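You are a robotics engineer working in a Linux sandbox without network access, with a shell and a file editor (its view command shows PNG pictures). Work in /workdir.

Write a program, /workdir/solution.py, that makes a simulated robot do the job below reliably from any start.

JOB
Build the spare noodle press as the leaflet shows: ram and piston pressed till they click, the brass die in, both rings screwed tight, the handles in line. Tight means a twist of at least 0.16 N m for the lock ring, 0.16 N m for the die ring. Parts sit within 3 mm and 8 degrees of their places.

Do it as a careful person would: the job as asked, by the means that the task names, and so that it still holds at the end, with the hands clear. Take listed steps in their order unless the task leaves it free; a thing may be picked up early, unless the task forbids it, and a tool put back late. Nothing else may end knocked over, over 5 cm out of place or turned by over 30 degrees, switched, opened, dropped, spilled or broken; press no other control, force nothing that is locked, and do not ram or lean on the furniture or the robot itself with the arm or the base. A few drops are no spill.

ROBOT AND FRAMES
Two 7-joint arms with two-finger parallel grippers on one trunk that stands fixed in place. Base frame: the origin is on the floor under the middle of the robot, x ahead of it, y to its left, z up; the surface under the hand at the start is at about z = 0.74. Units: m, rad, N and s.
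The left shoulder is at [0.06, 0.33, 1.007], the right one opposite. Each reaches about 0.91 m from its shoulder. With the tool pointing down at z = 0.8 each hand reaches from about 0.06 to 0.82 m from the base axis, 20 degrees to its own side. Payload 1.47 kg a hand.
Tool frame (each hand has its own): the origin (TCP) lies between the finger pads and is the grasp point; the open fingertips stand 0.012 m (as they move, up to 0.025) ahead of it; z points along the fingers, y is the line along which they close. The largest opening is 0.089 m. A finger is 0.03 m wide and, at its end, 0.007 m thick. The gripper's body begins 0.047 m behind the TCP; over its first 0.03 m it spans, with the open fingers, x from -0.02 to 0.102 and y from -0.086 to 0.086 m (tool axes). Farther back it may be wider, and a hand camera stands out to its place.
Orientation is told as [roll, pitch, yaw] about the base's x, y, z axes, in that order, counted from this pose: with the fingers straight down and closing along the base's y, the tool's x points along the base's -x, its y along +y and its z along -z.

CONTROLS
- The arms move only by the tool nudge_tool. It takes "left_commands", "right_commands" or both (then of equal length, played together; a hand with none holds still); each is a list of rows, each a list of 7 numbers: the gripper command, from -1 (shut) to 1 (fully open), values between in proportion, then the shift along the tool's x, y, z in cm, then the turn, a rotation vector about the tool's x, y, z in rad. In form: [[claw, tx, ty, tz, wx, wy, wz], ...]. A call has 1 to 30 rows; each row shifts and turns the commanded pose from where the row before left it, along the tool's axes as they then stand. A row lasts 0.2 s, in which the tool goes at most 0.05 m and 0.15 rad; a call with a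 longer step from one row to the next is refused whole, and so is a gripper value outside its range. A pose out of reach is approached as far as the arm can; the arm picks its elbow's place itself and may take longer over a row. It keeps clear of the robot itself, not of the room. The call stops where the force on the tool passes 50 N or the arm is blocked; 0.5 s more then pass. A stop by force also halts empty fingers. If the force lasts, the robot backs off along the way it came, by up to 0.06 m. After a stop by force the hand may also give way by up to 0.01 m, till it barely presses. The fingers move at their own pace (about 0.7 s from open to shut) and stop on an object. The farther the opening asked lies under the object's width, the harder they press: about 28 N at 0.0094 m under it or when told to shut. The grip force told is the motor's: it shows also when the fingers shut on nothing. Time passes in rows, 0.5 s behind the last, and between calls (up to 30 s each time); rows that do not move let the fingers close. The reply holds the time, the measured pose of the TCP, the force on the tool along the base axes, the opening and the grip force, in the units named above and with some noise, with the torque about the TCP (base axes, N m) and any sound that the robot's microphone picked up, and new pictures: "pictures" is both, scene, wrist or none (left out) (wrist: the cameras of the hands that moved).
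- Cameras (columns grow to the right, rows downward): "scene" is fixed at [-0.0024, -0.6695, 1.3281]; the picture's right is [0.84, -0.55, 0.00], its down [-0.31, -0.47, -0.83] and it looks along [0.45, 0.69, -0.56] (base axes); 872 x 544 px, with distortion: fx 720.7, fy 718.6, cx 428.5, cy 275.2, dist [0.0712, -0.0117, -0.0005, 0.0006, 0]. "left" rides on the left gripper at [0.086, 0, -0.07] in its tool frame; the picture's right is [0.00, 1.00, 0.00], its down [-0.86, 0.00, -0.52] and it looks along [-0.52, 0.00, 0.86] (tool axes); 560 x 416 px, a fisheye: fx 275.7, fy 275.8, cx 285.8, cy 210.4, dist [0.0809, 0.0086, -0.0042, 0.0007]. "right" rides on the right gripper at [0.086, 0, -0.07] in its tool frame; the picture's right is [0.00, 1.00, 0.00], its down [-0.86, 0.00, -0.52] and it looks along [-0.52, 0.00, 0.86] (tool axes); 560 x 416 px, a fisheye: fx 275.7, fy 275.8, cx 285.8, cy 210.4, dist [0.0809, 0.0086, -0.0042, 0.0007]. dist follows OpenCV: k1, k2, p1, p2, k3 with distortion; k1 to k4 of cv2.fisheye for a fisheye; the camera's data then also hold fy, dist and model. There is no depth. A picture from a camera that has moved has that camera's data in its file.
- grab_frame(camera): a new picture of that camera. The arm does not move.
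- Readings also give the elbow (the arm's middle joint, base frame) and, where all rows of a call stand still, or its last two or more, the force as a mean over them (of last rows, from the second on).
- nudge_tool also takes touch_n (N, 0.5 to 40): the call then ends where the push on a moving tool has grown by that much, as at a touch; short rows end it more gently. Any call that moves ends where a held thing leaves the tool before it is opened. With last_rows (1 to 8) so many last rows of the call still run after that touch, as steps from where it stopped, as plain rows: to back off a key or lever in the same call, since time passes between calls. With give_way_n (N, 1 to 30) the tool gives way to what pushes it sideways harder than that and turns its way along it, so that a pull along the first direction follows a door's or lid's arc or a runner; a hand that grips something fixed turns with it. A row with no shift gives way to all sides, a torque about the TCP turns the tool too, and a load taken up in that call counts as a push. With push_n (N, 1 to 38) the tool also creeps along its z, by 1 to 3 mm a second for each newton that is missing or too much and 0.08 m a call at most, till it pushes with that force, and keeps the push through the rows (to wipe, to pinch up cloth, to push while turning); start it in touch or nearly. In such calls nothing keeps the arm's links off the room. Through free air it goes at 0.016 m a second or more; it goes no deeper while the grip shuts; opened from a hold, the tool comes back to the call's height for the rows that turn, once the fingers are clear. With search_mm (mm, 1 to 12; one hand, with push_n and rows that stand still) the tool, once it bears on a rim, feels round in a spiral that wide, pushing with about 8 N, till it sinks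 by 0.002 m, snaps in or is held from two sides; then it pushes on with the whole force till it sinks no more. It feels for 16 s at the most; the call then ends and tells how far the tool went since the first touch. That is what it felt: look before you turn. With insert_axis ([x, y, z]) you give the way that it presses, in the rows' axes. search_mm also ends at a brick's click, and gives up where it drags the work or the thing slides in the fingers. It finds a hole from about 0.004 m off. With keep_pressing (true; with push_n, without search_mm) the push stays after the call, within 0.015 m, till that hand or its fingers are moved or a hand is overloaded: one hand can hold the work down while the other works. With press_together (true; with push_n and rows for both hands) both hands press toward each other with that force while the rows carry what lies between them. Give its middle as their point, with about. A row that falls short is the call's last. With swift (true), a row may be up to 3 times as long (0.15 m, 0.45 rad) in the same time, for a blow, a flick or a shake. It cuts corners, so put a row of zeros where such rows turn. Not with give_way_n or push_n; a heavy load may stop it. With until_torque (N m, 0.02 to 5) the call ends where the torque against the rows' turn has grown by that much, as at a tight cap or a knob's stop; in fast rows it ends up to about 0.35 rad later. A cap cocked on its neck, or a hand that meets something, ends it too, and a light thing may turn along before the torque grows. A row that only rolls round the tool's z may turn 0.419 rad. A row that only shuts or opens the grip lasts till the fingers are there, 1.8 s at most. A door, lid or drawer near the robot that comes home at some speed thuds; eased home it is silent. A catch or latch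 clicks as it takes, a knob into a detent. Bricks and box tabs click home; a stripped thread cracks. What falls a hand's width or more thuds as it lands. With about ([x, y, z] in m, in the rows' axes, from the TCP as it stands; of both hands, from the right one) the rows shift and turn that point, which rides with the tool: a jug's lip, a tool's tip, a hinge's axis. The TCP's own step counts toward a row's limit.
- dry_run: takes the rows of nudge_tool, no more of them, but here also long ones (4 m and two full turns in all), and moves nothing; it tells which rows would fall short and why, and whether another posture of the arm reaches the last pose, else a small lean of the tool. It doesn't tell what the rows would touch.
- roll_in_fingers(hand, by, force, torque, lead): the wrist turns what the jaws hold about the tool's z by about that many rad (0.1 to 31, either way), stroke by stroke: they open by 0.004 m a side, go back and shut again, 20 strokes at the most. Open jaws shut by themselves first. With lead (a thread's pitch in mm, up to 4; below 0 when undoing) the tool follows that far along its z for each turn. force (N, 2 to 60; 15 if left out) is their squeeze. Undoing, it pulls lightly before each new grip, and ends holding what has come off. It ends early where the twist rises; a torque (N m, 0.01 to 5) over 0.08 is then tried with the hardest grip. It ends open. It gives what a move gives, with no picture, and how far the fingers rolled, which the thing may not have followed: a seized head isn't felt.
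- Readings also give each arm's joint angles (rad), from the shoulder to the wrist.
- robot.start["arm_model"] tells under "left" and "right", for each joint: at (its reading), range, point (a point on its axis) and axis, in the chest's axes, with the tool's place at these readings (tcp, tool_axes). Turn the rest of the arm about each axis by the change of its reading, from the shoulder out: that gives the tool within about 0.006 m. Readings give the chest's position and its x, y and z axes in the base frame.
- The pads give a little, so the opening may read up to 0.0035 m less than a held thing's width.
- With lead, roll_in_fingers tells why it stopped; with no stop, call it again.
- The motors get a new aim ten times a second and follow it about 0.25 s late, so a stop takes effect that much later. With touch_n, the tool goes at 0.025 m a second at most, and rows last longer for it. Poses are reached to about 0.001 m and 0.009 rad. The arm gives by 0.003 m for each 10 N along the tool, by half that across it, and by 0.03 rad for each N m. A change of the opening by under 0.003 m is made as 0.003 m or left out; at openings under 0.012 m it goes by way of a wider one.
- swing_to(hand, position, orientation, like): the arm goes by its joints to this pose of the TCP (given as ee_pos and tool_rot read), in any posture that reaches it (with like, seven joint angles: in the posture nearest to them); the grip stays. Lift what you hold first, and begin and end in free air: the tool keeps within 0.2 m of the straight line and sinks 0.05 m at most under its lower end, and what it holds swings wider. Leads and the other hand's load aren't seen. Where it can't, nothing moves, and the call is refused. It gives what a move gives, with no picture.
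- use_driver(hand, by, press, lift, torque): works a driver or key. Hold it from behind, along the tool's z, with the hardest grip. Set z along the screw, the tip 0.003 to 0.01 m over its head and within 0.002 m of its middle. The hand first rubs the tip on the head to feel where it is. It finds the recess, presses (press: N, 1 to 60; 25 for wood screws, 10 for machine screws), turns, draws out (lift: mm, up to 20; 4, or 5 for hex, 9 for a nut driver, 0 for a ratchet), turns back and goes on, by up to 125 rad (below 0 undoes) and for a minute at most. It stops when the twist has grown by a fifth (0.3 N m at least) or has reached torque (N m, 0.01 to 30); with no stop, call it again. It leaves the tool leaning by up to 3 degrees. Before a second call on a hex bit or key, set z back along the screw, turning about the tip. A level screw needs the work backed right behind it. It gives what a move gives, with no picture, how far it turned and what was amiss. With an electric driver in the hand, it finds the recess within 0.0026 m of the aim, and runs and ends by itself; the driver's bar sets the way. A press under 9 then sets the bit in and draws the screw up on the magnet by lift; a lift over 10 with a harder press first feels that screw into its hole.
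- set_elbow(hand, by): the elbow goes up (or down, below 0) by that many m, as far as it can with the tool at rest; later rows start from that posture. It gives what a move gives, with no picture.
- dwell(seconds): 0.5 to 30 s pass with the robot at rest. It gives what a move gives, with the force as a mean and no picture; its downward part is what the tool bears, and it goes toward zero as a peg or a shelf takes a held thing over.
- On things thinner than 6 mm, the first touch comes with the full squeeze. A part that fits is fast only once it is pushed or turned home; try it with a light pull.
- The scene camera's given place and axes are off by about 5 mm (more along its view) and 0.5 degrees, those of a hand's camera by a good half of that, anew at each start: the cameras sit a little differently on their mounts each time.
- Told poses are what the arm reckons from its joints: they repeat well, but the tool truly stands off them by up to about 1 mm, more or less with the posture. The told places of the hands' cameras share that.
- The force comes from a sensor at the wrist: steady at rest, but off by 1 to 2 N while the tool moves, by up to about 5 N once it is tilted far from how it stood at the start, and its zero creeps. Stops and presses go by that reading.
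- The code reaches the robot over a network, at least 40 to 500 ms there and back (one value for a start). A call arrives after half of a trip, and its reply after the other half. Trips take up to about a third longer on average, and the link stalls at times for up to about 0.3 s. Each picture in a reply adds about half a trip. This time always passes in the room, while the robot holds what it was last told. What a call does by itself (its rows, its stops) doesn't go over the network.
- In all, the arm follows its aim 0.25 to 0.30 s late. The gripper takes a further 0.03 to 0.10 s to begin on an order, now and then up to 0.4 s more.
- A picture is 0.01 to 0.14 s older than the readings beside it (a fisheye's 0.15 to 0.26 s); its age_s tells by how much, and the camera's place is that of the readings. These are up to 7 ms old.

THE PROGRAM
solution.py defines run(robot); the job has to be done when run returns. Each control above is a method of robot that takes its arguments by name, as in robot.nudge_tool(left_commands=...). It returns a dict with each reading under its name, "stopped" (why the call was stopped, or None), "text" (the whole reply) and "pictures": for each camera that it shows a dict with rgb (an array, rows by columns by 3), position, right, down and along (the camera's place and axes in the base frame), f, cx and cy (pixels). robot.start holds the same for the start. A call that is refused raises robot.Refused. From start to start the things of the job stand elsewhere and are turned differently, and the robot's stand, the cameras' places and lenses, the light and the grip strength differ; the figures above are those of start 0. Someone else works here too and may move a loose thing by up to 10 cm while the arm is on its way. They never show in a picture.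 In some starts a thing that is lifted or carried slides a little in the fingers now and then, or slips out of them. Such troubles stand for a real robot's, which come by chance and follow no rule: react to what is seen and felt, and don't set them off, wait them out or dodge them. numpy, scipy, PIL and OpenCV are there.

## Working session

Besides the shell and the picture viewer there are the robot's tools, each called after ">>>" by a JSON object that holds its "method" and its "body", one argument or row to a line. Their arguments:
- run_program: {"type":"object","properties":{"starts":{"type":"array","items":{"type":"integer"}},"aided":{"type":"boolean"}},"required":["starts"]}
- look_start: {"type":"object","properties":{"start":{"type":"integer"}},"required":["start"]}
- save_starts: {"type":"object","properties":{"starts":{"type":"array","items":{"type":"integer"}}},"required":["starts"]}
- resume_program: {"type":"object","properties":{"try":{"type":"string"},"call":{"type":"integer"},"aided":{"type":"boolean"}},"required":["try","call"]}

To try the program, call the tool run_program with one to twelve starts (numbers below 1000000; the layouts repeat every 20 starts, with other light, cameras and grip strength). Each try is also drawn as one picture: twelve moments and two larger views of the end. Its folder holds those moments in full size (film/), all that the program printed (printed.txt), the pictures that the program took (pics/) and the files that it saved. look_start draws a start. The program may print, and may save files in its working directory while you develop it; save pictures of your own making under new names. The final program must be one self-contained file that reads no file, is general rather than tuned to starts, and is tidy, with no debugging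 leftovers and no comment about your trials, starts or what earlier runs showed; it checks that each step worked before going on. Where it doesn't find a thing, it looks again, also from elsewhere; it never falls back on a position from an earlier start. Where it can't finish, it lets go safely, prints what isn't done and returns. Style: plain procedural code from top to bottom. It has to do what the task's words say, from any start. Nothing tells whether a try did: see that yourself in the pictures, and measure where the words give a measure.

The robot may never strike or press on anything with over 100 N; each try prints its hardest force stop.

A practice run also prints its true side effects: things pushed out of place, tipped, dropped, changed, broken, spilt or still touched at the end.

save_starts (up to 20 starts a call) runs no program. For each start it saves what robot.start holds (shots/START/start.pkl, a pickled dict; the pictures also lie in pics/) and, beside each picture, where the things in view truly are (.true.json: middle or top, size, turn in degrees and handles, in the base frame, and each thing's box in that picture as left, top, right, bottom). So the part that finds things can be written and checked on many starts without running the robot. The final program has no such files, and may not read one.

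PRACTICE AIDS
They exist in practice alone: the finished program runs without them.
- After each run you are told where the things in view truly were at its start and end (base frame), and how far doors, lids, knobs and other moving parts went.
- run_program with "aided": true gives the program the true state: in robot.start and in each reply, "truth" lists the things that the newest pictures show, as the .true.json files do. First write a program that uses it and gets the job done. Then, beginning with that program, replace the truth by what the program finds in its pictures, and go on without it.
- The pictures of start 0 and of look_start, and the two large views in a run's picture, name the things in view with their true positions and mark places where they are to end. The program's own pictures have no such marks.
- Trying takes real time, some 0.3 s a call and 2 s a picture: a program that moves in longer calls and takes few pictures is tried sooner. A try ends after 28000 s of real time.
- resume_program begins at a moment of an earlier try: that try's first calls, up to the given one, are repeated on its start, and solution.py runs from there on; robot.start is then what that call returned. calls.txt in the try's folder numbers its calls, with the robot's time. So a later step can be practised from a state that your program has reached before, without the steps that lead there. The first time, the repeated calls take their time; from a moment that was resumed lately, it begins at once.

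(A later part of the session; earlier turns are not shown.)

```bash
cd /workdir; cat runs/015*/printed.txt | sed 's/ribbed.*piston[^l]*//' | cut -c1-230 | head -30
```

```text
back t 214.6 r [0.3566, -0.0575, 0.8482] [0.003, 0.004, -0.297] F [-0.1, 0.0, -0.5] T [-0.01, -0.02, 0.0] gap 0.0601 0.1 [0.995, -0.035, -0.253, 2.456, -0.007, 0.717, -2.1]  
 t 217.0 l [0.2998, 0.2004, 0.9498] [-0.004, 0.0, -0.124] F [-0.6, -0.1, 1.0] T [0.01, -0.09, 0.0] gap 0.0889 0.0 [0.325, -0.707, 0.15, 2.688, 0.108, 1.155, -2.871]  
 t 219.0 l [0.2037, -0.0372, 0.8622] [0.001, -0.436, -0.12] F [-0.6, 0.7, 1.0] T [-0.09, -0.04, -0.03] gap 0.0889 0.2 [0.136, -0.459, 1.26, 2.627, 0.035, 0.529, -1.897]  
 t 221.9 l [0.2454, -0.0427, 0.7721] [-0.002, -0.438, -0.12] F [-1.0, 0.7, 0.8] T [-0.08, -0.1, -0.01] gap 0.0889 0.1 [-0.693, -0.447, 2.0, 2.613, -0.054, 0.187, -1.833]  
 t 223.2 l [0.2453, -0.0425, 0.7719] [-0.001, -0.436, -0.121] F [-0.9, 0.9, 1.4] T [-0.08, -0.07, -0.01] gap 0.0296 28.1   
       pale w [357, -57, 749]/173/0 pipe b [358, -57, 810]/-41/0 dark w [358, -57, 773]/-7/0 lock r [358, -57, 832]/-54/0
regrip t 224.9 r [0.3568, -0.0574, 0.8484] [0.003, 0.004, -0.297] F [0.1, -0.2, -0.3] T [0.03, 0.0, 0.0] gap 0.0484 28.1   
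turn t 232.3 r [0.357, -0.0577, 0.8482] [-0.002, 0.002, 2.986] F [1.3, 0.7, -0.3] T [0.03, -0.08, 0.01] gap 0.0484 27.7 [0.859, -0.035, -0.117, 2.457, -0.007, 0.716, 0.902]  
       pale w [357, -57, 749]/172/0 pipe b [356, -58, 810]/-137/0 dark w [357, -57, 773]/-7/0 lock r [356, -58, 832]/134/0
regrip t 237.7 r [0.3568, -0.0573, 0.8492] [0.002, 0.002, -0.297] F [-0.1, 0.0, -0.2] T [0.01, -0.04, -0.01] gap 0.0488 27.8   
turn t 246.3 r [0.3571, -0.0574, 0.8483] [0.0, 0.0, 2.988] F [0.3, 0.3, -0.3] T [-0.03, 0.0, 0.0] gap 0.0488 27.7 [0.74, -0.033, 0.002, 2.454, 0.0, 0.719, 0.895]  
       pale w [357, -57, 749]/172/0 pipe b [357, -57, 810]/161/0 dark w [357, -58, 773]/-8/0 lock r [357, -58, 830]/-38/0
regrip t 251.6 r [0.3568, -0.0572, 0.8485] [0.0, 0.002, -0.297] F [0.0, 0.0, -0.4] T [0.01, -0.01, 0.0] gap 0.0488 27.5   
turn t 259.8 r [0.3571, -0.0576, 0.8484] [-0.001, 0.0, 2.984] F [-0.3, 0.3, -0.4] T [-0.04, -0.05, -0.01] gap 0.0488 27.7 [0.648, -0.033, 0.094, 2.456, 0.007, 0.717, 0.894]  
       pale w [357, -57, 749]/173/0 pipe b [357, -58, 810]/36/0 dark w [357, -58, 773]/-8/0 lock r [357, -58, 830]/150/0
regrip t 266.1 r [0.357, -0.0575, 0.8487] [0.004, 0.001, -0.299] F [-0.3, -0.1, -0.3] T [0.02, -0.05, 0.0] gap 0.0484 27.5   
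turn t 272.7 r [0.3571, -0.0574, 0.8482] [0.0, 0.0, 2.992] F [0.3, 0.0, -0.1] T [0.02, -0.07, 0.0] gap 0.0484 27.6 [0.578, -0.033, 0.164, 2.456, 0.009, 0.719, 0.887]  
       pale w [357, -57, 749]/173/0 pipe b [357, -57, 810]/-60/0 dark w [357, -57, 773]/-7/0 lock r [357, -58, 829]/-21/0
regrip t 278.5 r [0.357, -0.0572, 0.8488] [0.0, 0.0, -0.297] F [-0.2, -0.1, 0.0] T [0.0, -0.05, 0.0] gap 0.0488 27.6   
turn t 285.5 r [0.3572, -0.0576, 0.8482] [-0.002, 0.0, 2.988] F [0.1, -0.1, -0.2] T [0.0, -0.03, -0.02] gap 0.0488 28.1 [0.524, -0.033, 0.218, 2.456, 0.014, 0.717, 0.885]  
       pale w [357, -57, 749]/173/0 pipe b [357, -58, 810]/-156/0 dark w [357, -58, 773]/-8/0 lock r [357, -58, 829]/167/0
regrip t 290.8 r [0.357, -0.0571, 0.8492] [0.004, 0.0, -0.292] F [-0.4, -0.2, -0.1] T [0.01, -0.09, -0.01] gap 0.0488 27.2   
turn t 298.2 r [0.3572, -0.0569, 0.8486] [-0.001, 0.003, -2.642] F [0.0, 0.7, -0.4] T [-0.02, -0.04, -0.07] gap 0.0488 27.6 [0.499, -0.035, 0.243, 2.456, 0.012, 0.716, 0.234] stopped in row 24 (right hand): the torque grew by the 
       pale w [357, -57, 749]/173/0 pipe b [357, -57, 810]/162/0 dark w [357, -57, 773]/-7/0 lock r [357, -57, 828]/32/0
turn t 299.8 r [0.3571, -0.0577, 0.8486] [0.002, 0.002, -2.674] F [-0.1, -0.9, -0.3] T [-0.07, -0.05, 0.14] gap 0.0488 27.8   
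       pale w [357, -57, 749]/172/0 pipe b [357, -58, 810]/161/0 dark w [357, -58, 773]/-8/0 lock r [357, -58, 828]/30/0
turn t 301.3 r [0.357, -0.0579, 0.8486] [0.001, 0.007, -2.71] F [-0.2, -0.5, -0.5] T [-0.15, -0.09, 0.19] gap 0.0488 28.0   
       pale w [357, -57, 749]/172/0 pipe b [357, -58, 810]/161/0 dark w [357, -59, 773]/-8/0 lock r [357, -58, 828]/28/0
turn t 302.9 r [0.357, -0.0578, 0.8486] [0.005, 0.002, -2.751] F [-0.8, -1.2, 0.0] T [-0.08, -0.06, 0.26] gap 0.0488 28.3   
       pale w [357, -57, 749]/172/0 pipe b [357, -58, 810]/161/0 dark w [357, -59, 773]/-9/0 lock r [357, -58, 828]/26/0
```

```bash
cd /workdir && ls && cat lib1.py && cat cam.py && cat body.py && cat lay.py
```

```text
body.py
cam.py
kin.py
lay.py
lib0.py
lib1.py
mont.py
pics
runs
shots
solution.py
start0
import numpy as np, cv2, pickle
from scipy.spatial.transform import Rotation as Rot
np.set_printoptions(precision=4,suppress=True,linewidth=200)
R0=np.diag([-1.,1.,-1.])
S={}; CMD={}; G={}
SG={'left':1,'right':-1}
def rot(rpy): return Rot.from_euler('xyz',rpy).as_matrix()@R0
def down(yaw): return rot([0,0,yaw])
def rpy(R): return Rot.from_matrix(R@R0).as_euler('xyz')
def pose(h): return np.array(S['r'][h+'_ee_pos']), rot(S['r'][h+'_tool_rot'])
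def yaw_of(h): return rpy(CMD[h][1])[2]
def wrap(a): return (a+np.pi)%(2*np.pi)-np.pi
def init(robot):
    S['robot']=robot; S['r']=robot.start
    for h in SG: CMD[h]=pose(h); G[h]=-1 if S['r'][h+'_grasp_force']>3 else S['r'][h+'_finger_gap']/0.0445-1
def extra(r):
    return ' | '.join(l for l in r['text'].split('\n') if not l.startswith(('time','left_','right_','chest','left joints','right joints','stopped in row')))
def show(h,tag='',q=False):
    r=S['r']; print(tag,'t',r['time'],h[0],r[h+'_ee_pos'],r[h+'_tool_rot'],'F',r[h+'_contact_force'],'T',r[h+'_torque'],'gap',r[h+'_finger_gap'],r[h+'_grasp_force'],r[h+'_joint angles'] if q else '',(r['stopped'] or '')[:90],extra(r))
def play(h,poses,g=None,**kw):
    if g is not None: G[h]=float(np.clip(g,-1,1))
    for k in range(0,len(poses),30):
        p,R=CMD[h]; rows=[]
        for p1,R1 in poses[k:k+30]:
            rows.append([G[h]]+[float(v) for v in (*(100*R.T@(p1-p)),*Rot.from_matrix(R.T@R1).as_rotvec())]); p,R=p1,R1
        k2=dict(kw)
        if k+30<len(poses): k2.pop('pictures',None)
        r=S['r']=S['robot'].nudge_tool(**{h+'_commands':rows},**k2)
        CMD[h]=(p,R)
        if r['stopped'] or 'push_n' in kw or 'give_way_n' in kw:
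            CMD[h]=pose(h)
            if r['stopped']: break
    return r
def line(p,R,p1,R1,step=0.04,turn=0.14,w=None):
    if w is None: w=Rot.from_matrix(R1@R.T).as_rotvec()
    n=int(max(1,np.ceil(np.linalg.norm(p1-p)/step-1e-6),np.ceil(np.linalg.norm(w)/turn)))
    return [(p+(p1-p)*i/n,Rot.from_rotvec(w*i/n).as_matrix()@R) for i in range(1,n+1)]
def go(h,p1,R1=None,g=None,step=0.04,still=0,**kw):
    p,R=CMD[h]; P=line(p,R,np.array(p1,float),R if R1 is None else R1,step)
    return play(h,P+[P[-1]]*still,g,**kw)
def by(h,d,**kw): return go(h,CMD[h][0]+np.array(d),**kw)
def azim(h,p): return np.arctan2(p[1]-0.33*SG[h],p[0]-0.06)
def goyaw(h,p1,yaw,g=None,**kw):
    p,R=CMD[h]; s=SG[h]; p1=np.array(p1,float)
    q7=S['r'][h+'_joint angles'][6]
    d=wrap(yaw-yaw_of(h)); da=azim(h,p1)-azim(h,p)
    d=min((d-2*np.pi,d,d+2*np.pi),key=lambda d:abs(q7+s*(d-da)))
    P=line(p,R,p1,None,w=np.array([0,0,d])); P[-1]=(p1,down(yaw))
    return play(h,P+[P[-1]],g,**kw)
def grip(h,g,**kw): return play(h,[CMD[h]],g,**kw)
def gap(w): return w/0.0445-1
def swing(h,p,R,like=None):
    kw={} if like is None else {'like':list(like)}
    S['r']=S['robot'].swing_to(hand=h,position=[float(v) for v in p],orientation=[float(v) for v in rpy(R)],**kw); CMD[h]=(np.array(p,float),R)
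def probe(h,n,dz=0.001,fmax=25):
    for i in range(n):
        by(h,[0,0,-dz],still=2); show(h,'  p%.4f'%CMD[h][0][2])
        if S['r'][h+'_contact_force'][2]>fmax: break
def pick(h,xy,z,yaw,w,up=0.93):
    goyaw(h,[xy[0],xy[1],up],yaw,g=gap(w)); show(h,'above',1)
    go(h,[xy[0],xy[1],z+0.03]); go(h,[xy[0],xy[1],z],step=0.01,still=1,pictures='wrist'); show(h,'down')
    grip(h,-1); show(h,'shut')
    go(h,[xy[0],xy[1],z+0.02],step=0.01); go(h,[xy[0],xy[1],up],pictures='wrist',still=1); show(h,'lifted')
A=np.array([0.357,-0.057])
def truth(tag=''):
    r=S['robot'].grab_frame(camera='scene')
    print(tag,[(t['name'][:9],t['centre'],t['yaw'],t['tilt'],t['foot_top_z']) for t in r['truth'] if np.hypot(*(np.array(t['centre'][:2])-A))<0.03])
def lower(h,z,f=4):
    for i in range(6):
        go(h,[*CMD[h][0][:2],z],step=0.004,touch_n=f); show(h,'touch')
        if not S['r']['stopped']: break
        if i>0 and abs(CMD[h][0][2]-z0)<0.001: break
        z0=CMD[h][0][2]
def turn(h,a,step=0.2,dz=0,still=2,**kw):
    p,R=CMD[h]; n=int(np.ceil(abs(a)/step))
    return play(h,[(p+np.array([0,0,dz*i/n]),R@Rot.from_rotvec([0,0,a*i/n]).as_matrix()) for i in range(1,n+1)]+[(p+np.array([0,0,dz]),R@Rot.from_rotvec([0,0,a]).as_matrix())]*still,**kw)
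def tr(tag=''):
    r=S['robot'].grab_frame(camera='scene')
    print('     ',tag,' '.join('%s %s/%.0f/%d'%(t['name'][:6],[round(1000*v) for v in t['centre']],t['yaw'],t['tilt']) for t in r['truth'] if np.hypot(*(np.array(t['centre'][:2])-A))<0.03))

import numpy as np, cv2, json
def load(f):
    j=json.load(open(f[:-4]+'.json')); j={k:(np.array(v) if isinstance(v,list) else v) for k,v in j.items()}
    j['rgb']=cv2.imread(f)[:,:,::-1].copy(); return j
def project(c,P):
    P=np.asarray(P,float)-c['position']
    x,y,z=P@c['right'],P@c['down'],P@c['along']; k=c['dist']
    if c['model']=='fisheye':
        r=np.hypot(x,y)+1e-12; t=np.arctan2(r,z); t2=t*t
        s=t*(1+t2*(k[0]+t2*(k[1]+t2*(k[2]+t2*k[3]))))/r
        return np.stack([c['f']*x*s+c['cx'],c['fy']*y*s+c['cy']],-1)
    x,y=x/z,y/z; r2=x*x+y*y; s=1+r2*(k[0]+r2*(k[1]+r2*k[4]))
    return np.stack([c['f']*(x*s+2*k[2]*x*y+k[3]*(r2+2*x*x))+c['cx'],c['fy']*(y*s+k[2]*(r2+2*y*y)+2*k[3]*x*y)+c['cy']],-1)
def plane(c,o,eu,ev,w,h,res,interp=cv2.INTER_CUBIC):
    u=(np.arange(w)-(w-1)/2)*res; v=(np.arange(h)-(h-1)/2)*res
    P=np.asarray(o)+u[None,:,None]*np.asarray(eu)+v[:,None,None]*np.asarray(ev)
    m=project(c,P).astype(np.float32)
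    return cv2.remap(c['rgb'],m[...,0],m[...,1],interp)
def run(robot):
    init(robot)
    h='right'
    grip(h,gap(0.06)); by(h,[0,0,0.002]); turn(h,-4.2,0.4); show(h,'back',1)
    a=np.radians(173); R=down(a-np.pi)@Rot.from_rotvec([0,-np.radians(25),0]).as_matrix()
    P=np.array([*(A+0.112*np.array([np.cos(a),np.sin(a)])),0.772])
    goyaw('left',[0.3,0.2,0.95],a-np.pi,g=1); show('left','',1)
    go('left',P-0.1*R[:,2],R); show('left','',1)
    go('left',P,R,step=0.01,still=1,pictures='both'); show('left','',1)
    grip('left',-1); show('left',''); tr()
    for k in range(6):
        grip(h,-1); show(h,'regrip')
        turn(h,3.0,step=0.1,dz=-0.003*3/6.28,until_torque=0.08,still=0); show(h,'turn',1); tr()
        if S['r']['stopped']: break
        grip(h,gap(0.06)); turn(h,-3.0,0.4)
    for i in range(12):
        turn(h,0.04,step=0.02); show(h,'turn'); tr()
    grip(h,gap(0.06)); show(h); grip('left',1); tr()
import json,glob,pickle
import numpy as np, cv2
for s in range(20):
    T={}
    for c in ['scene','left','right']:
        for t in json.load(open(f'shots/{s}/pics/000_{c}.true.json'))['things']:
            T[t['name']]=t
    d=pickle.load(open(f'shots/{s}/start.pkl','rb'))
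    print('==',s,d['left_ee_pos'],d['right_ee_pos'],d['pictures']['scene']['position'],d['chest position'])
    for n in sorted(T): t=T[n]; print('  ',n,t['centre'],t['size'],t['yaw'],t['tilt'],t['foot_top_z'])
```

```bash
cd /workdir && python lay.py | head -150; cat shots/0/pics/000_left.json; ls shots/0/pics; ls runs
```

```text
== 0 [0.4832, 0.2269, 0.9996] [0.4414, -0.139, 1.0002] [-0.0024 -0.6695  1.3281] [0.0001, 0.0, 1.0069]
   brass noodle die [0.268, -0.254, 0.747] [0.038, 0.038, 0.015] -145.0 0 [0.74, 0.755]
   dark wooden handle [0.255, 0.147, 0.749] [0.26, 0.066, 0.018] 98.0 0 [0.74, 0.758]
   die ring [0.447, 0.066, 0.751] [0.048, 0.048, 0.022] 157.0 0 [0.74, 0.762]
   leaflet [0.735, 0.068, 0.873] [0.42, 0.193, 0.265] -93.0 0 [0.74, 1.005]
   lock ring [0.554, -0.021, 0.748] [0.049, 0.049, 0.016] -175.0 0 [0.74, 0.756]
   pale wooden handle [0.356, -0.057, 0.749] [0.26, 0.066, 0.018] 173.0 0 [0.74, 0.758]
   pipe barrel [0.383, -0.202, 0.792] [0.052, 0.052, 0.104] -29.0 0 [0.74, 0.844]
   piston head [0.569, 0.254, 0.748] [0.03, 0.03, 0.016] -175.0 0 [0.74, 0.756]
   ribbed sleeve [0.562, -0.142, 0.759] [0.046, 0.046, 0.038] -156.0 0 [0.74, 0.778]
   slotted ribbon die [0.34, -0.32, 0.747] [0.038, 0.038, 0.015] -60.0 0 [0.74, 0.755]
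   wooden ram [0.48, 0.257, 0.754] [0.028, 0.028, 0.1] -130.0 90 [0.74, 0.768]
== 1 [0.4205, 0.1932, 1.0652] [0.436, -0.1555, 1.033] [ 0.357  -0.703   1.3709] [0.0, 0.0001, 1.0071]
   brass noodle die [0.53, -0.298, 0.747] [0.038, 0.038, 0.015] 145.0 0 [0.74, 0.755]
   dark wooden handle [0.448, 0.072, 0.749] [0.26, 0.066, 0.018] 92.0 0 [0.74, 0.758]
   die ring [0.476, 0.304, 0.751] [0.048, 0.048, 0.022] -13.0 0 [0.74, 0.762]
   leaflet [0.808, -0.087, 0.873] [0.42, 0.193, 0.265] -86.0 0 [0.74, 1.005]
   lock ring [0.316, -0.139, 0.748] [0.049, 0.049, 0.016] -122.0 0 [0.74, 0.756]
   pale wooden handle [0.527, -0.168, 0.749] [0.26, 0.066, 0.018] 164.0 0 [0.74, 0.758]
   pipe barrel [0.574, 0.09, 0.792] [0.052, 0.052, 0.104] -123.0 0 [0.74, 0.844]
   piston head [0.619, 0.294, 0.748] [0.03, 0.03, 0.016] -43.0 0 [0.74, 0.756]
   ribbed sleeve [0.611, -0.288, 0.759] [0.046, 0.046, 0.038] -161.0 0 [0.74, 0.778]
   slotted ribbon die [0.39, -0.32, 0.747] [0.038, 0.038, 0.015] -60.0 0 [0.74, 0.755]
   wooden ram [0.367, 0.278, 0.754] [0.028, 0.028, 0.1] -157.0 90 [0.74, 0.768]
== 2 [0.5422, 0.3301, 1.0263] [0.449, -0.1127, 0.9843] [ 0.1088 -0.6965  1.4761] [0.0001, 0.0002, 1.0068]
   brass noodle die [0.557, -0.368, 0.747] [0.038, 0.038, 0.015] 37.0 0 [0.74, 0.755]
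   dark wooden handle [0.322, 0.317, 0.749] [0.26, 0.066, 0.018] -111.0 0 [0.74, 0.758]
   die ring [0.624, 0.292, 0.751] [0.048, 0.048, 0.022] -8.0 0 [0.74, 0.762]
   leaflet [0.764, -0.014, 0.873] [0.42, 0.193, 0.265] -93.0 0 [0.74, 1.005]
   lock ring [0.297, -0.039, 0.748] [0.049, 0.049, 0.016] 151.0 0 [0.74, 0.756]
   pale wooden handle [0.461, 0.082, 0.749] [0.26, 0.066, 0.018] 166.0 0 [0.74, 0.758]
   pink mesh rack [0.335, -0.465, 0.75] [0.18, 0.18, 0.02] -90.0 0 [0.74, 0.76]
   pipe barrel [0.431, -0.102, 0.792] [0.052, 0.052, 0.104] 18.0 0 [0.74, 0.844]
   piston head [0.602, 0.221, 0.748] [0.03, 0.03, 0.016] 162.0 0 [0.74, 0.756]
   ribbed sleeve [0.567, -0.104, 0.759] [0.046, 0.046, 0.038] -82.0 0 [0.74, 0.778]
   slotted ribbon die [0.34, -0.27, 0.747] [0.038, 0.038, 0.015] -60.0 0 [0.74, 0.755]
   wooden ram [0.51, 0.308, 0.754] [0.028, 0.028, 0.1] 116.0 90 [0.74, 0.768]
== 3 [0.4402, 0.1436, 1.032] [0.4337, -0.1632, 1.0414] [ 0.3376 -0.7043  1.4912] [-0.0, -0.0, 1.0069]
   brass noodle die [0.489, -0.085, 0.747] [0.038, 0.038, 0.015] -158.0 0 [0.74, 0.755]
   dark wooden handle [0.459, 0.111, 0.749] [0.26, 0.066, 0.018] -83.0 0 [0.74, 0.758]
   die ring [0.585, 0.065, 0.751] [0.048, 0.048, 0.022] -8.0 0 [0.74, 0.762]
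   lock ring [0.613, -0.382, 0.748] [0.049, 0.049, 0.016] 114.0 0 [0.74, 0.756]
   pale wooden handle [0.592, -0.19, 0.749] [0.26, 0.066, 0.018] 8.0 0 [0.74, 0.758]
   pipe barrel [0.426, -0.321, 0.792] [0.052, 0.052, 0.104] 21.0 0 [0.74, 0.844]
   piston head [0.731, 0.221, 0.748] [0.03, 0.03, 0.016] -61.0 0 [0.74, 0.756]
   ribbed sleeve [0.509, -0.29, 0.759] [0.046, 0.046, 0.038] -75.0 0 [0.74, 0.778]
   slotted ribbon die [0.49, -0.42, 0.747] [0.038, 0.038, 0.015] -60.0 0 [0.74, 0.755]
   wooden ram [0.69, -0.008, 0.754] [0.028, 0.028, 0.1] 161.0 90 [0.74, 0.768]
== 4 [0.4404, 0.1428, 0.9859] [0.4314, -0.2798, 0.9951] [ 0.0738 -0.7512  1.3533] [0.0001, -0.0, 1.0069]
   brass noodle die [0.622, -0.289, 0.747] [0.038, 0.038, 0.015] 166.0 0 [0.74, 0.755]
   dark wooden handle [0.36, -0.027, 0.749] [0.26, 0.066, 0.018] -84.0 0 [0.74, 0.758]
   die ring [0.606, -0.016, 0.751] [0.048, 0.048, 0.022] 72.0 0 [0.74, 0.762]
   leaflet [0.813, -0.188, 0.873] [0.42, 0.193, 0.265] -92.0 0 [0.74, 1.005]
   lock ring [0.337, -0.308, 0.748] [0.049, 0.049, 0.016] -16.0 0 [0.74, 0.756]
   pale wooden handle [0.488, -0.108, 0.749] [0.26, 0.066, 0.018] 91.0 0 [0.74, 0.758]
   pipe barrel [0.626, -0.178, 0.792] [0.052, 0.052, 0.104] 156.0 0 [0.74, 0.844]
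   piston head [0.459, 0.086, 0.748] [0.03, 0.03, 0.016] -129.0 0 [0.74, 0.756]
   ribbed sleeve [0.547, -0.416, 0.759] [0.046, 0.046, 0.038] 169.0 0 [0.74, 0.778]
   slotted ribbon die [0.39, -0.47, 0.747] [0.038, 0.038, 0.015] -60.0 0 [0.74, 0.755]
   wooden ram [0.504, 0.158, 0.754] [0.028, 0.028, 0.1] -111.0 90 [0.74, 0.768]
== 5 [0.4515, 0.1012, 1.0526] [0.3901, -0.2486, 1.0775] [ 0.1149 -0.8172  1.3933] [-0.0001, 0.0, 1.0069]
   brass noodle die [0.669, -0.111, 0.747] [0.038, 0.038, 0.015] 90.0 0 [0.74, 0.755]
   dark wooden handle [0.357, 0.052, 0.749] [0.26, 0.066, 0.018] 112.0 0 [0.74, 0.758]
   die ring [0.718, 0.164, 0.751] [0.048, 0.048, 0.022] 95.0 0 [0.74, 0.762]
   lock ring [0.467, -0.34, 0.748] [0.049, 0.049, 0.016] 138.0 0 [0.74, 0.756]
   pale wooden handle [0.561, -0.213, 0.749] [0.26, 0.066, 0.018] 93.0 0 [0.74, 0.758]
   pipe barrel [0.428, -0.15, 0.792] [0.052, 0.052, 0.104] 42.0 0 [0.74, 0.844]
   piston head [0.692, 0.041, 0.748] [0.03, 0.03, 0.016] -75.0 0 [0.74, 0.756]
   ribbed sleeve [0.569, -0.423, 0.759] [0.046, 0.046, 0.038] 120.0 0 [0.74, 0.778]
   slotted ribbon die [0.44, -0.42, 0.747] [0.038, 0.038, 0.015] -60.0 0 [0.74, 0.755]
   wooden ram [0.504, 0.073, 0.754] [0.028, 0.028, 0.1] 79.0 90 [0.74, 0.768]
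== 6 [0.3982, 0.2355, 1.0594] [0.4294, -0.1718, 1.0157] [ 0.4557 -0.6873  1.4338] [0.0001, 0.0001, 1.0068]
   brass noodle die [0.678, -0.187, 0.747] [0.038, 0.038, 0.015] -92.0 0 [0.74, 0.755]
   dark wooden handle [0.399, 0.221, 0.749] [0.26, 0.066, 0.018] 112.0 0 [0.74, 0.758]
   die ring [0.618, 0.015, 0.751] [0.048, 0.048, 0.022] 148.0 0 [0.74, 0.762]
   lock ring [0.624, -0.093, 0.748] [0.049, 0.049, 0.016] 176.0 0 [0.74, 0.756]
   pale wooden handle [0.53, 0.03, 0.749] [0.26, 0.066, 0.018] -90.0 0 [0.74, 0.758]
   pink mesh rack [0.435, -0.465, 0.75] [0.18, 0.18, 0.02] -90.0 0 [0.74, 0.76]
   pipe barrel [0.682, 0.147, 0.792] [0.052, 0.052, 0.104] 30.0 0 [0.74, 0.844]
   piston head [0.444, 0.004, 0.748] [0.03, 0.03, 0.016] 52.0 0 [0.74, 0.756]
   ribbed sleeve [0.554, -0.171, 0.759] [0.046, 0.046, 0.038] 150.0 0 [0.74, 0.778]
   slotted ribbon die [0.44, -0.27, 0.747] [0.038, 0.038, 0.015] -60.0 0 [0.74, 0.755]
   wooden ram [0.773, 0.206, 0.754] [0.028, 0.028, 0.1] -1.0 90 [0.74, 0.768]
== 7 [0.3833, 0.0803, 1.0884] [0.4642, -0.3182, 0.9926] [0.0488 0.6112 1.3882] [0.0, -0.0, 1.0069]
   brass noodle die [0.48, -0.419, 0.747] [0.038, 0.038, 0.015] 56.0 0 [0.74, 0.755]
   dark wooden handle [0.583, 0.043, 0.749] [0.26, 0.066, 0.018] -80.0 0 [0.74, 0.758]
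   die ring [0.386, 0.268, 0.751] [0.048, 0.048, 0.022] -95.0 0 [0.74, 0.762]
   leaflet [0.772, -0.066, 0.873] [0.42, 0.193, 0.265] -87.0 0 [0.74, 1.005]
   lock ring [0.543, -0.293, 0.748] [0.049, 0.049, 0.016] -124.0 0 [0.74, 0.756]
   pale wooden handle [0.349, -0.159, 0.749] [0.26, 0.066, 0.018] 176.0 0 [0.74, 0.758]
   pink mesh rack [0.535, -0.635, 0.75] [0.18, 0.18, 0.02] -70.0 0 [0.74, 0.76]
   pipe barrel [0.53, -0.161, 0.792] [0.052, 0.052, 0.104] 161.0 0 [0.74, 0.844]
   piston head [0.466, 0.066, 0.748] [0.03, 0.03, 0.016] -173.0 0 [0.74, 0.756]
   ribbed sleeve [0.269, -0.25, 0.759] [0.046, 0.046, 0.038] 6.0 0 [0.74, 0.778]
   slotted ribbon die [0.34, -0.37, 0.747] [0.038, 0.038, 0.015] -60.0 0 [0.74, 0.755]
   wooden ram [0.641, 0.251, 0.754] [0.028, 0.028, 0.1] -45.0 90 [0.74, 0.768]
== 8 [0.3803, 0.0964, 1.0697] [0.384, -0.2585, 1.0647] [ 0.0417 -0.1237  1.6807] [-0.0001, 0.0002, 1.0069]
   brass noodle die [0.464, -0.38, 0.747] [0.038, 0.038, 0.015] 125.0 0 [0.74, 0.755]
   dark wooden handle [0.3, -0.027, 0.749] [0.26, 0.066, 0.018] 95.0 0 [0.74, 0.758]
   die ring [0.408, 0.137, 0.751] [0.048, 0.048, 0.022] 166.0 0 [0.74, 0.762]
   leaflet [0.734, -0.11, 0.873] [0.42, 0.193, 0.265] -93.0 0 [0.74, 1.005]
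   lock ring [0.297, -0.26, 0.748] [0.049, 0.049, 0.016] -47.0 0 [0.74, 0.756]
   pale wooden handle [0.46, -0.066, 0.749] [0.26, 0.066, 0.018] 84.0 0 [0.74, 0.758]
   pipe barrel [0.553, -0.332, 0.792] [0.052, 0.052, 0.104] 44.0 0 [0.74, 0.844]
   piston head [0.496, 0.164, 0.748] [0.03, 0.03, 0.016] 69.0 0 [0.74, 0.756]
   ribbed sleeve [0.384, -0.322, 0.759] [0.046, 0.046, 0.038] 122.0 0 [0.74, 0.778]
   slotted ribbon die [0.34, -0.47, 0.747] [0.038, 0.038, 0.015] -60.0 0 [0.74, 0.755]
   wooden ram [0.564, -0.156, 0.754] [0.028, 0.028, 0.1] 30.0 90 [0.74, 0.768]
== 9 [0.4487, 0.1129, 1.0515] [0.5805, -0.3115, 1.0047] [ 0.1774 -0.1349  1.7669] [0.0, -0.0001, 1.0069]
   brass noodle die [0.305, -0.278, 0.747] [0.038, 0.038, 0.015] 10.0 0 [0.74, 0.755]
   dark wooden handle [0.287, 0.133, 0.749] [0.26, 0.066, 0.018] 78.0 0 [0.74, 0.758]
   die ring [0.56, -0.011, 0.751] [0.048, 0.048, 0.022] -129.0 0 [0.74, 0.762]
   leaflet [0.766, -0.074, 0.873] [0.42, 0.193, 0.265] -88.0 0 [0.74, 1.005]
   lock ring [0.44, -0.272, 0.748] [0.049, 0.049, 0.016] -163.0 0 [0.74, 0.756]
   pale wooden handle [0.542, -0.238, 0.749] [0.26, 0.066, 0.018] 86.0 0 [0.74, 0.758]
   pink mesh rack [0.335, -0.565, 0.75] [0.18, 0.18, 0.02] -90.0 0 [0.74, 0.76]
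   pipe barrel [0.337, -0.144, 0.792] [0.052, 0.052, 0.104] 148.0 0 [0.74, 0.844]
   piston head [0.461, 0.291, 0.748] [0.03, 0.03, 0.016] 83.0 0 [0.74, 0.756]
   ribbed sleeve [0.427, -0.399, 0.759] [0.046, 0.046, 0.038] 138.0 0 [0.74, 0.778]
   slotted ribbon die [0.34, -0.37, 0.747] [0.038, 0.038, 0.015] -60.0 0 [0.74, 0.755]
   wooden ram [0.443, -0.007, 0.754] [0.028, 0.028, 0.1] -137.0 90 [0.74, 0.768]
== 10 [0.43, 0.3074, 1.0027] [0.4497, -0.1099, 0.9996] [0.0764 0.2236 1.7571] [0.0002, 0.0001, 1.007]
   brass noodle die [0.399, -0.17, 0.747] [0.038, 0.038, 0.015] -139.0 0 [0.74, 0.755]
   dark wooden handle [0.317, 0.208, 0.749] [0.26, 0.066, 0.018] 92.0 0 [0.74, 0.758]
   die ring [0.487, 0.284, 0.751] [0.048, 0.048, 0.022] -79.0 0 [0.74, 0.762]
   leaflet [0.674, -0.092, 0.873] [0.42, 0.193, 0.265] -100.0 0 [0.74, 1.005]
   lock ring [0.468, -0.248, 0.748] [0.049, 0.049, 0.016] -39.0 0 [0.74, 0.756]
   pale wooden handle [0.447, 0.015, 0.749] [0.26, 0.066, 0.018] -100.0 0 [0.74, 0.758]
   pipe barrel [0.294, -0.135, 0.792] [0.052, 0.052, 0.104] 146.0 0 [0.74, 0.844]
   piston head [0.545, 0.17, 0.748] [0.03, 0.03, 0.016] -124.0 0 [0.74, 0.756]
   ribbed sleeve [0.324, -0.054, 0.759] [0.046, 0.046, 0.038] -67.0 0 [0.74, 0.778]
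   slotted ribbon die [0.34, -0.27, 0.747] [0.038, 0.038, 0.015] -60.0 0 [0.74, 0.755]
   wooden ram [0.674, 0.354, 0.754] [0.028, 0.028, 0.1] 17.0 90 [0.74, 0.768]
== 11 [0.4293, 0.1728, 1.0652] [0.3993, -0.2342, 1.0597] [0.163  0.6938 1.392 ] [-0.0001, -0.0, 1.007]
   brass noodle die [0.597, -0.107, 0.747] [0.038, 0.038, 0.015] 159.0 0 [0.74, 0.755]
   dark wooden handle [0.357, 0.007, 0.749] [0.26, 0.066, 0.018] -92.0 0 [0.74, 0.758]
   die ring [0.441, 0.131, 0.751] [0.048, 0.048, 0.022] 1.0 0 [0.74, 0.762]
   lock ring [0.492, -0.117, 0.748] [0.049, 0.049, 0.016] 122.0 0 [0.74, 0.756]
   pale wooden handle [0.558, -0.225, 0.749] [0.26, 0.066, 0.018] -9.0 0 [0.74, 0.758]
   pink mesh rack [0.435, -0.515, 0.75] [0.18, 0.18, 0.02] -90.0 0 [0.74, 0.76]
   pipe barrel [0.365, -0.252, 0.792] [0.052, 0.052, 0.104] -7.0 0 [0.74, 0.844]
   piston head [0.456, 0.298, 0.748] [0.03, 0.03, 0.016] -68.0 0 [0.74, 0.756]
   ribbed sleeve [0.453, 0.011, 0.759] [0.046, 0.046, 0.038] 23.0 0 [0.74, 0.778]
   slotted ribbon die [0.44, -0.32, 0.747] [0.038, 0.038, 0.015] -60.0 0 [0.74, 0.755]
   wooden ram [0.586, 0.167, 0.754] [0.028, 0.028, 0.1] -120.0 90 [0.74, 0.768]
== 12 [0.3767, 0.1073, 1.0889] [0.3842, -0.2591, 1.0906] [ 0.2811 -0.8511  1.4959] [0.0001, 0.0001, 1.007]
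   brass noodle die [0.607, -0.297, 0.747] [0.038, 0.038, 0.015] -124.0 0 [0.74, 0.755]
   dark wooden handle [0.34, -0.023, 0.749] [0.26, 0.066, 0.018] -87.0 0 [0.74, 0.758]
   die ring [0.531, 0.145, 0.751] [0.048, 0.048, 0.022] 118.0 0 [0.74, 0.762]
   lock ring [0.33, -0.279, 0.748] [0.049, 0.049, 0.016] 177.0 0 [0.74, 0.756]
{"position": [0.3969, 0.2278, 1.0691], "right": [0.0004, 1.0, -0.0007], "down": [0.8551, 0.0001, 0.5185], "along": [0.5185, -0.0008, -0.8551], "f": 275.7, "cx": 285.8, "cy": 210.4, "fy": 275.8, "dist": [0.0809, 0.0086, -0.0042, 0.0007], "model": "fisheye", "age_s": 0.222}000_left.json
000_left.png
000_left.true.json
000_right.json
000_right.png
000_right.true.json
000_scene.json
000_scene.png
000_scene.true.json
002_start1
003_start0
004_start0
005_start0
006_start0
007_start0
008_start0
009_start0
010_start0
011_start0
012_start0
013_start0
014_start0
015_start0Exception ignored on flushing sys.stdout:
BrokenPipeError: [Errno 32] Broken pipe
```

View /workdir/start0/pics/000_scene.png

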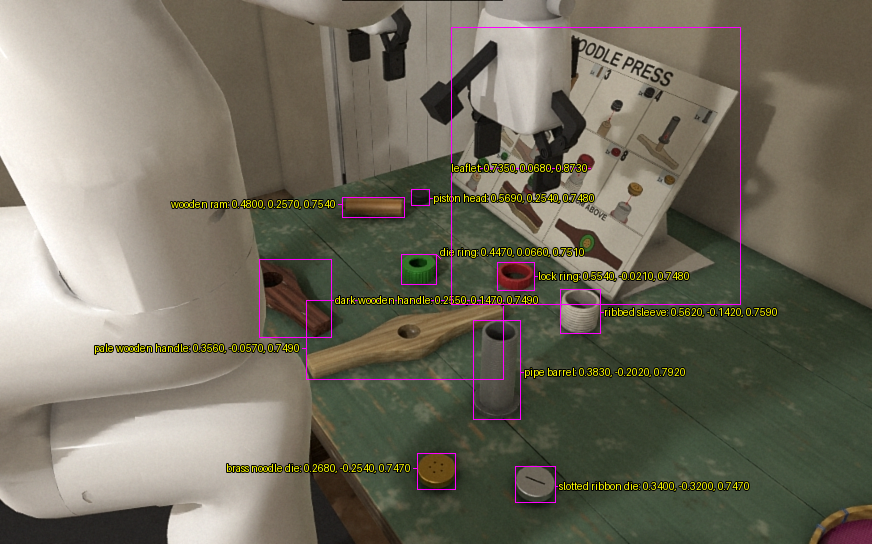

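```bash
cd /workdir && python mont.py /tmp/m.png 3 shots/0/pics/000_left.png shots/0/pics/000_right.png shots/3/pics/000_left.png shots/3/pics/000_right.png shots/8/pics/000_left.png shots/8/pics/000_right.png; cat kin.py; cat mont.py
```

```text
import numpy as np, pickle
from scipy.spatial.transform import Rotation as Rot
from scipy.optimize import least_squares
M=pickle.load(open('/workdir/shots/0/start.pkl','rb'))['arm_model']
R0=np.diag([-1.,1.,-1.])
def rot(rpy): return Rot.from_euler('xyz',rpy).as_matrix()@R0
def fk(h,q,pts=False):
    m=M[h]; R=np.eye(3); t=np.zeros(3); P=[]
    for i in range(7):
        a=np.array(m['axis'][i]); p=np.array(m['point'][i]); Q=Rot.from_rotvec(a/np.linalg.norm(a)*(q[i]-m['at'][i])).as_matrix()
        P.append(R@p+t+[0,0,1.007])
        t=t+R@(p-Q@p); R=R@Q
    o=(R@np.array(m['tcp'])+t+[0,0,1.007], R@np.array(m['tool_axes']).T)
    return o+(P,) if pts else o
def ik(h,p,R,q0,w=0.02):
    rg=np.array(M[h]['range']); q0=np.clip(q0,rg[:,0]+1e-3,rg[:,1]-1e-3)
    def f(q):
        a,B=fk(h,q); return np.r_[(a-p)*10,Rot.from_matrix(B@R.T).as_rotvec()*2,w*(q-q0)]
    s=least_squares(f,q0,bounds=(rg[:,0],rg[:,1])); return s.x,np.linalg.norm(s.fun[:6])
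import sys,cv2,numpy as np
# mont.py out cols files...
cols=int(sys.argv[2]); ims=[]
for f in sys.argv[3:]:
    i=cv2.imread(f); 
    if i.shape[1]!=560: i=cv2.resize(i,(666,416))[:,53:613]
    i=(255*(i/255.)**0.75).astype(np.uint8).copy(); cv2.putText(i,f.split('/')[-1],(5,14),0,0.5,(0,255,255),1); ims.append(i)
while len(ims)%cols: ims.append(ims[0]*0)
cv2.imwrite(sys.argv[1],np.vstack([np.hstack(ims[k:k+cols]) for k in range(0,len(ims),cols)]))
```

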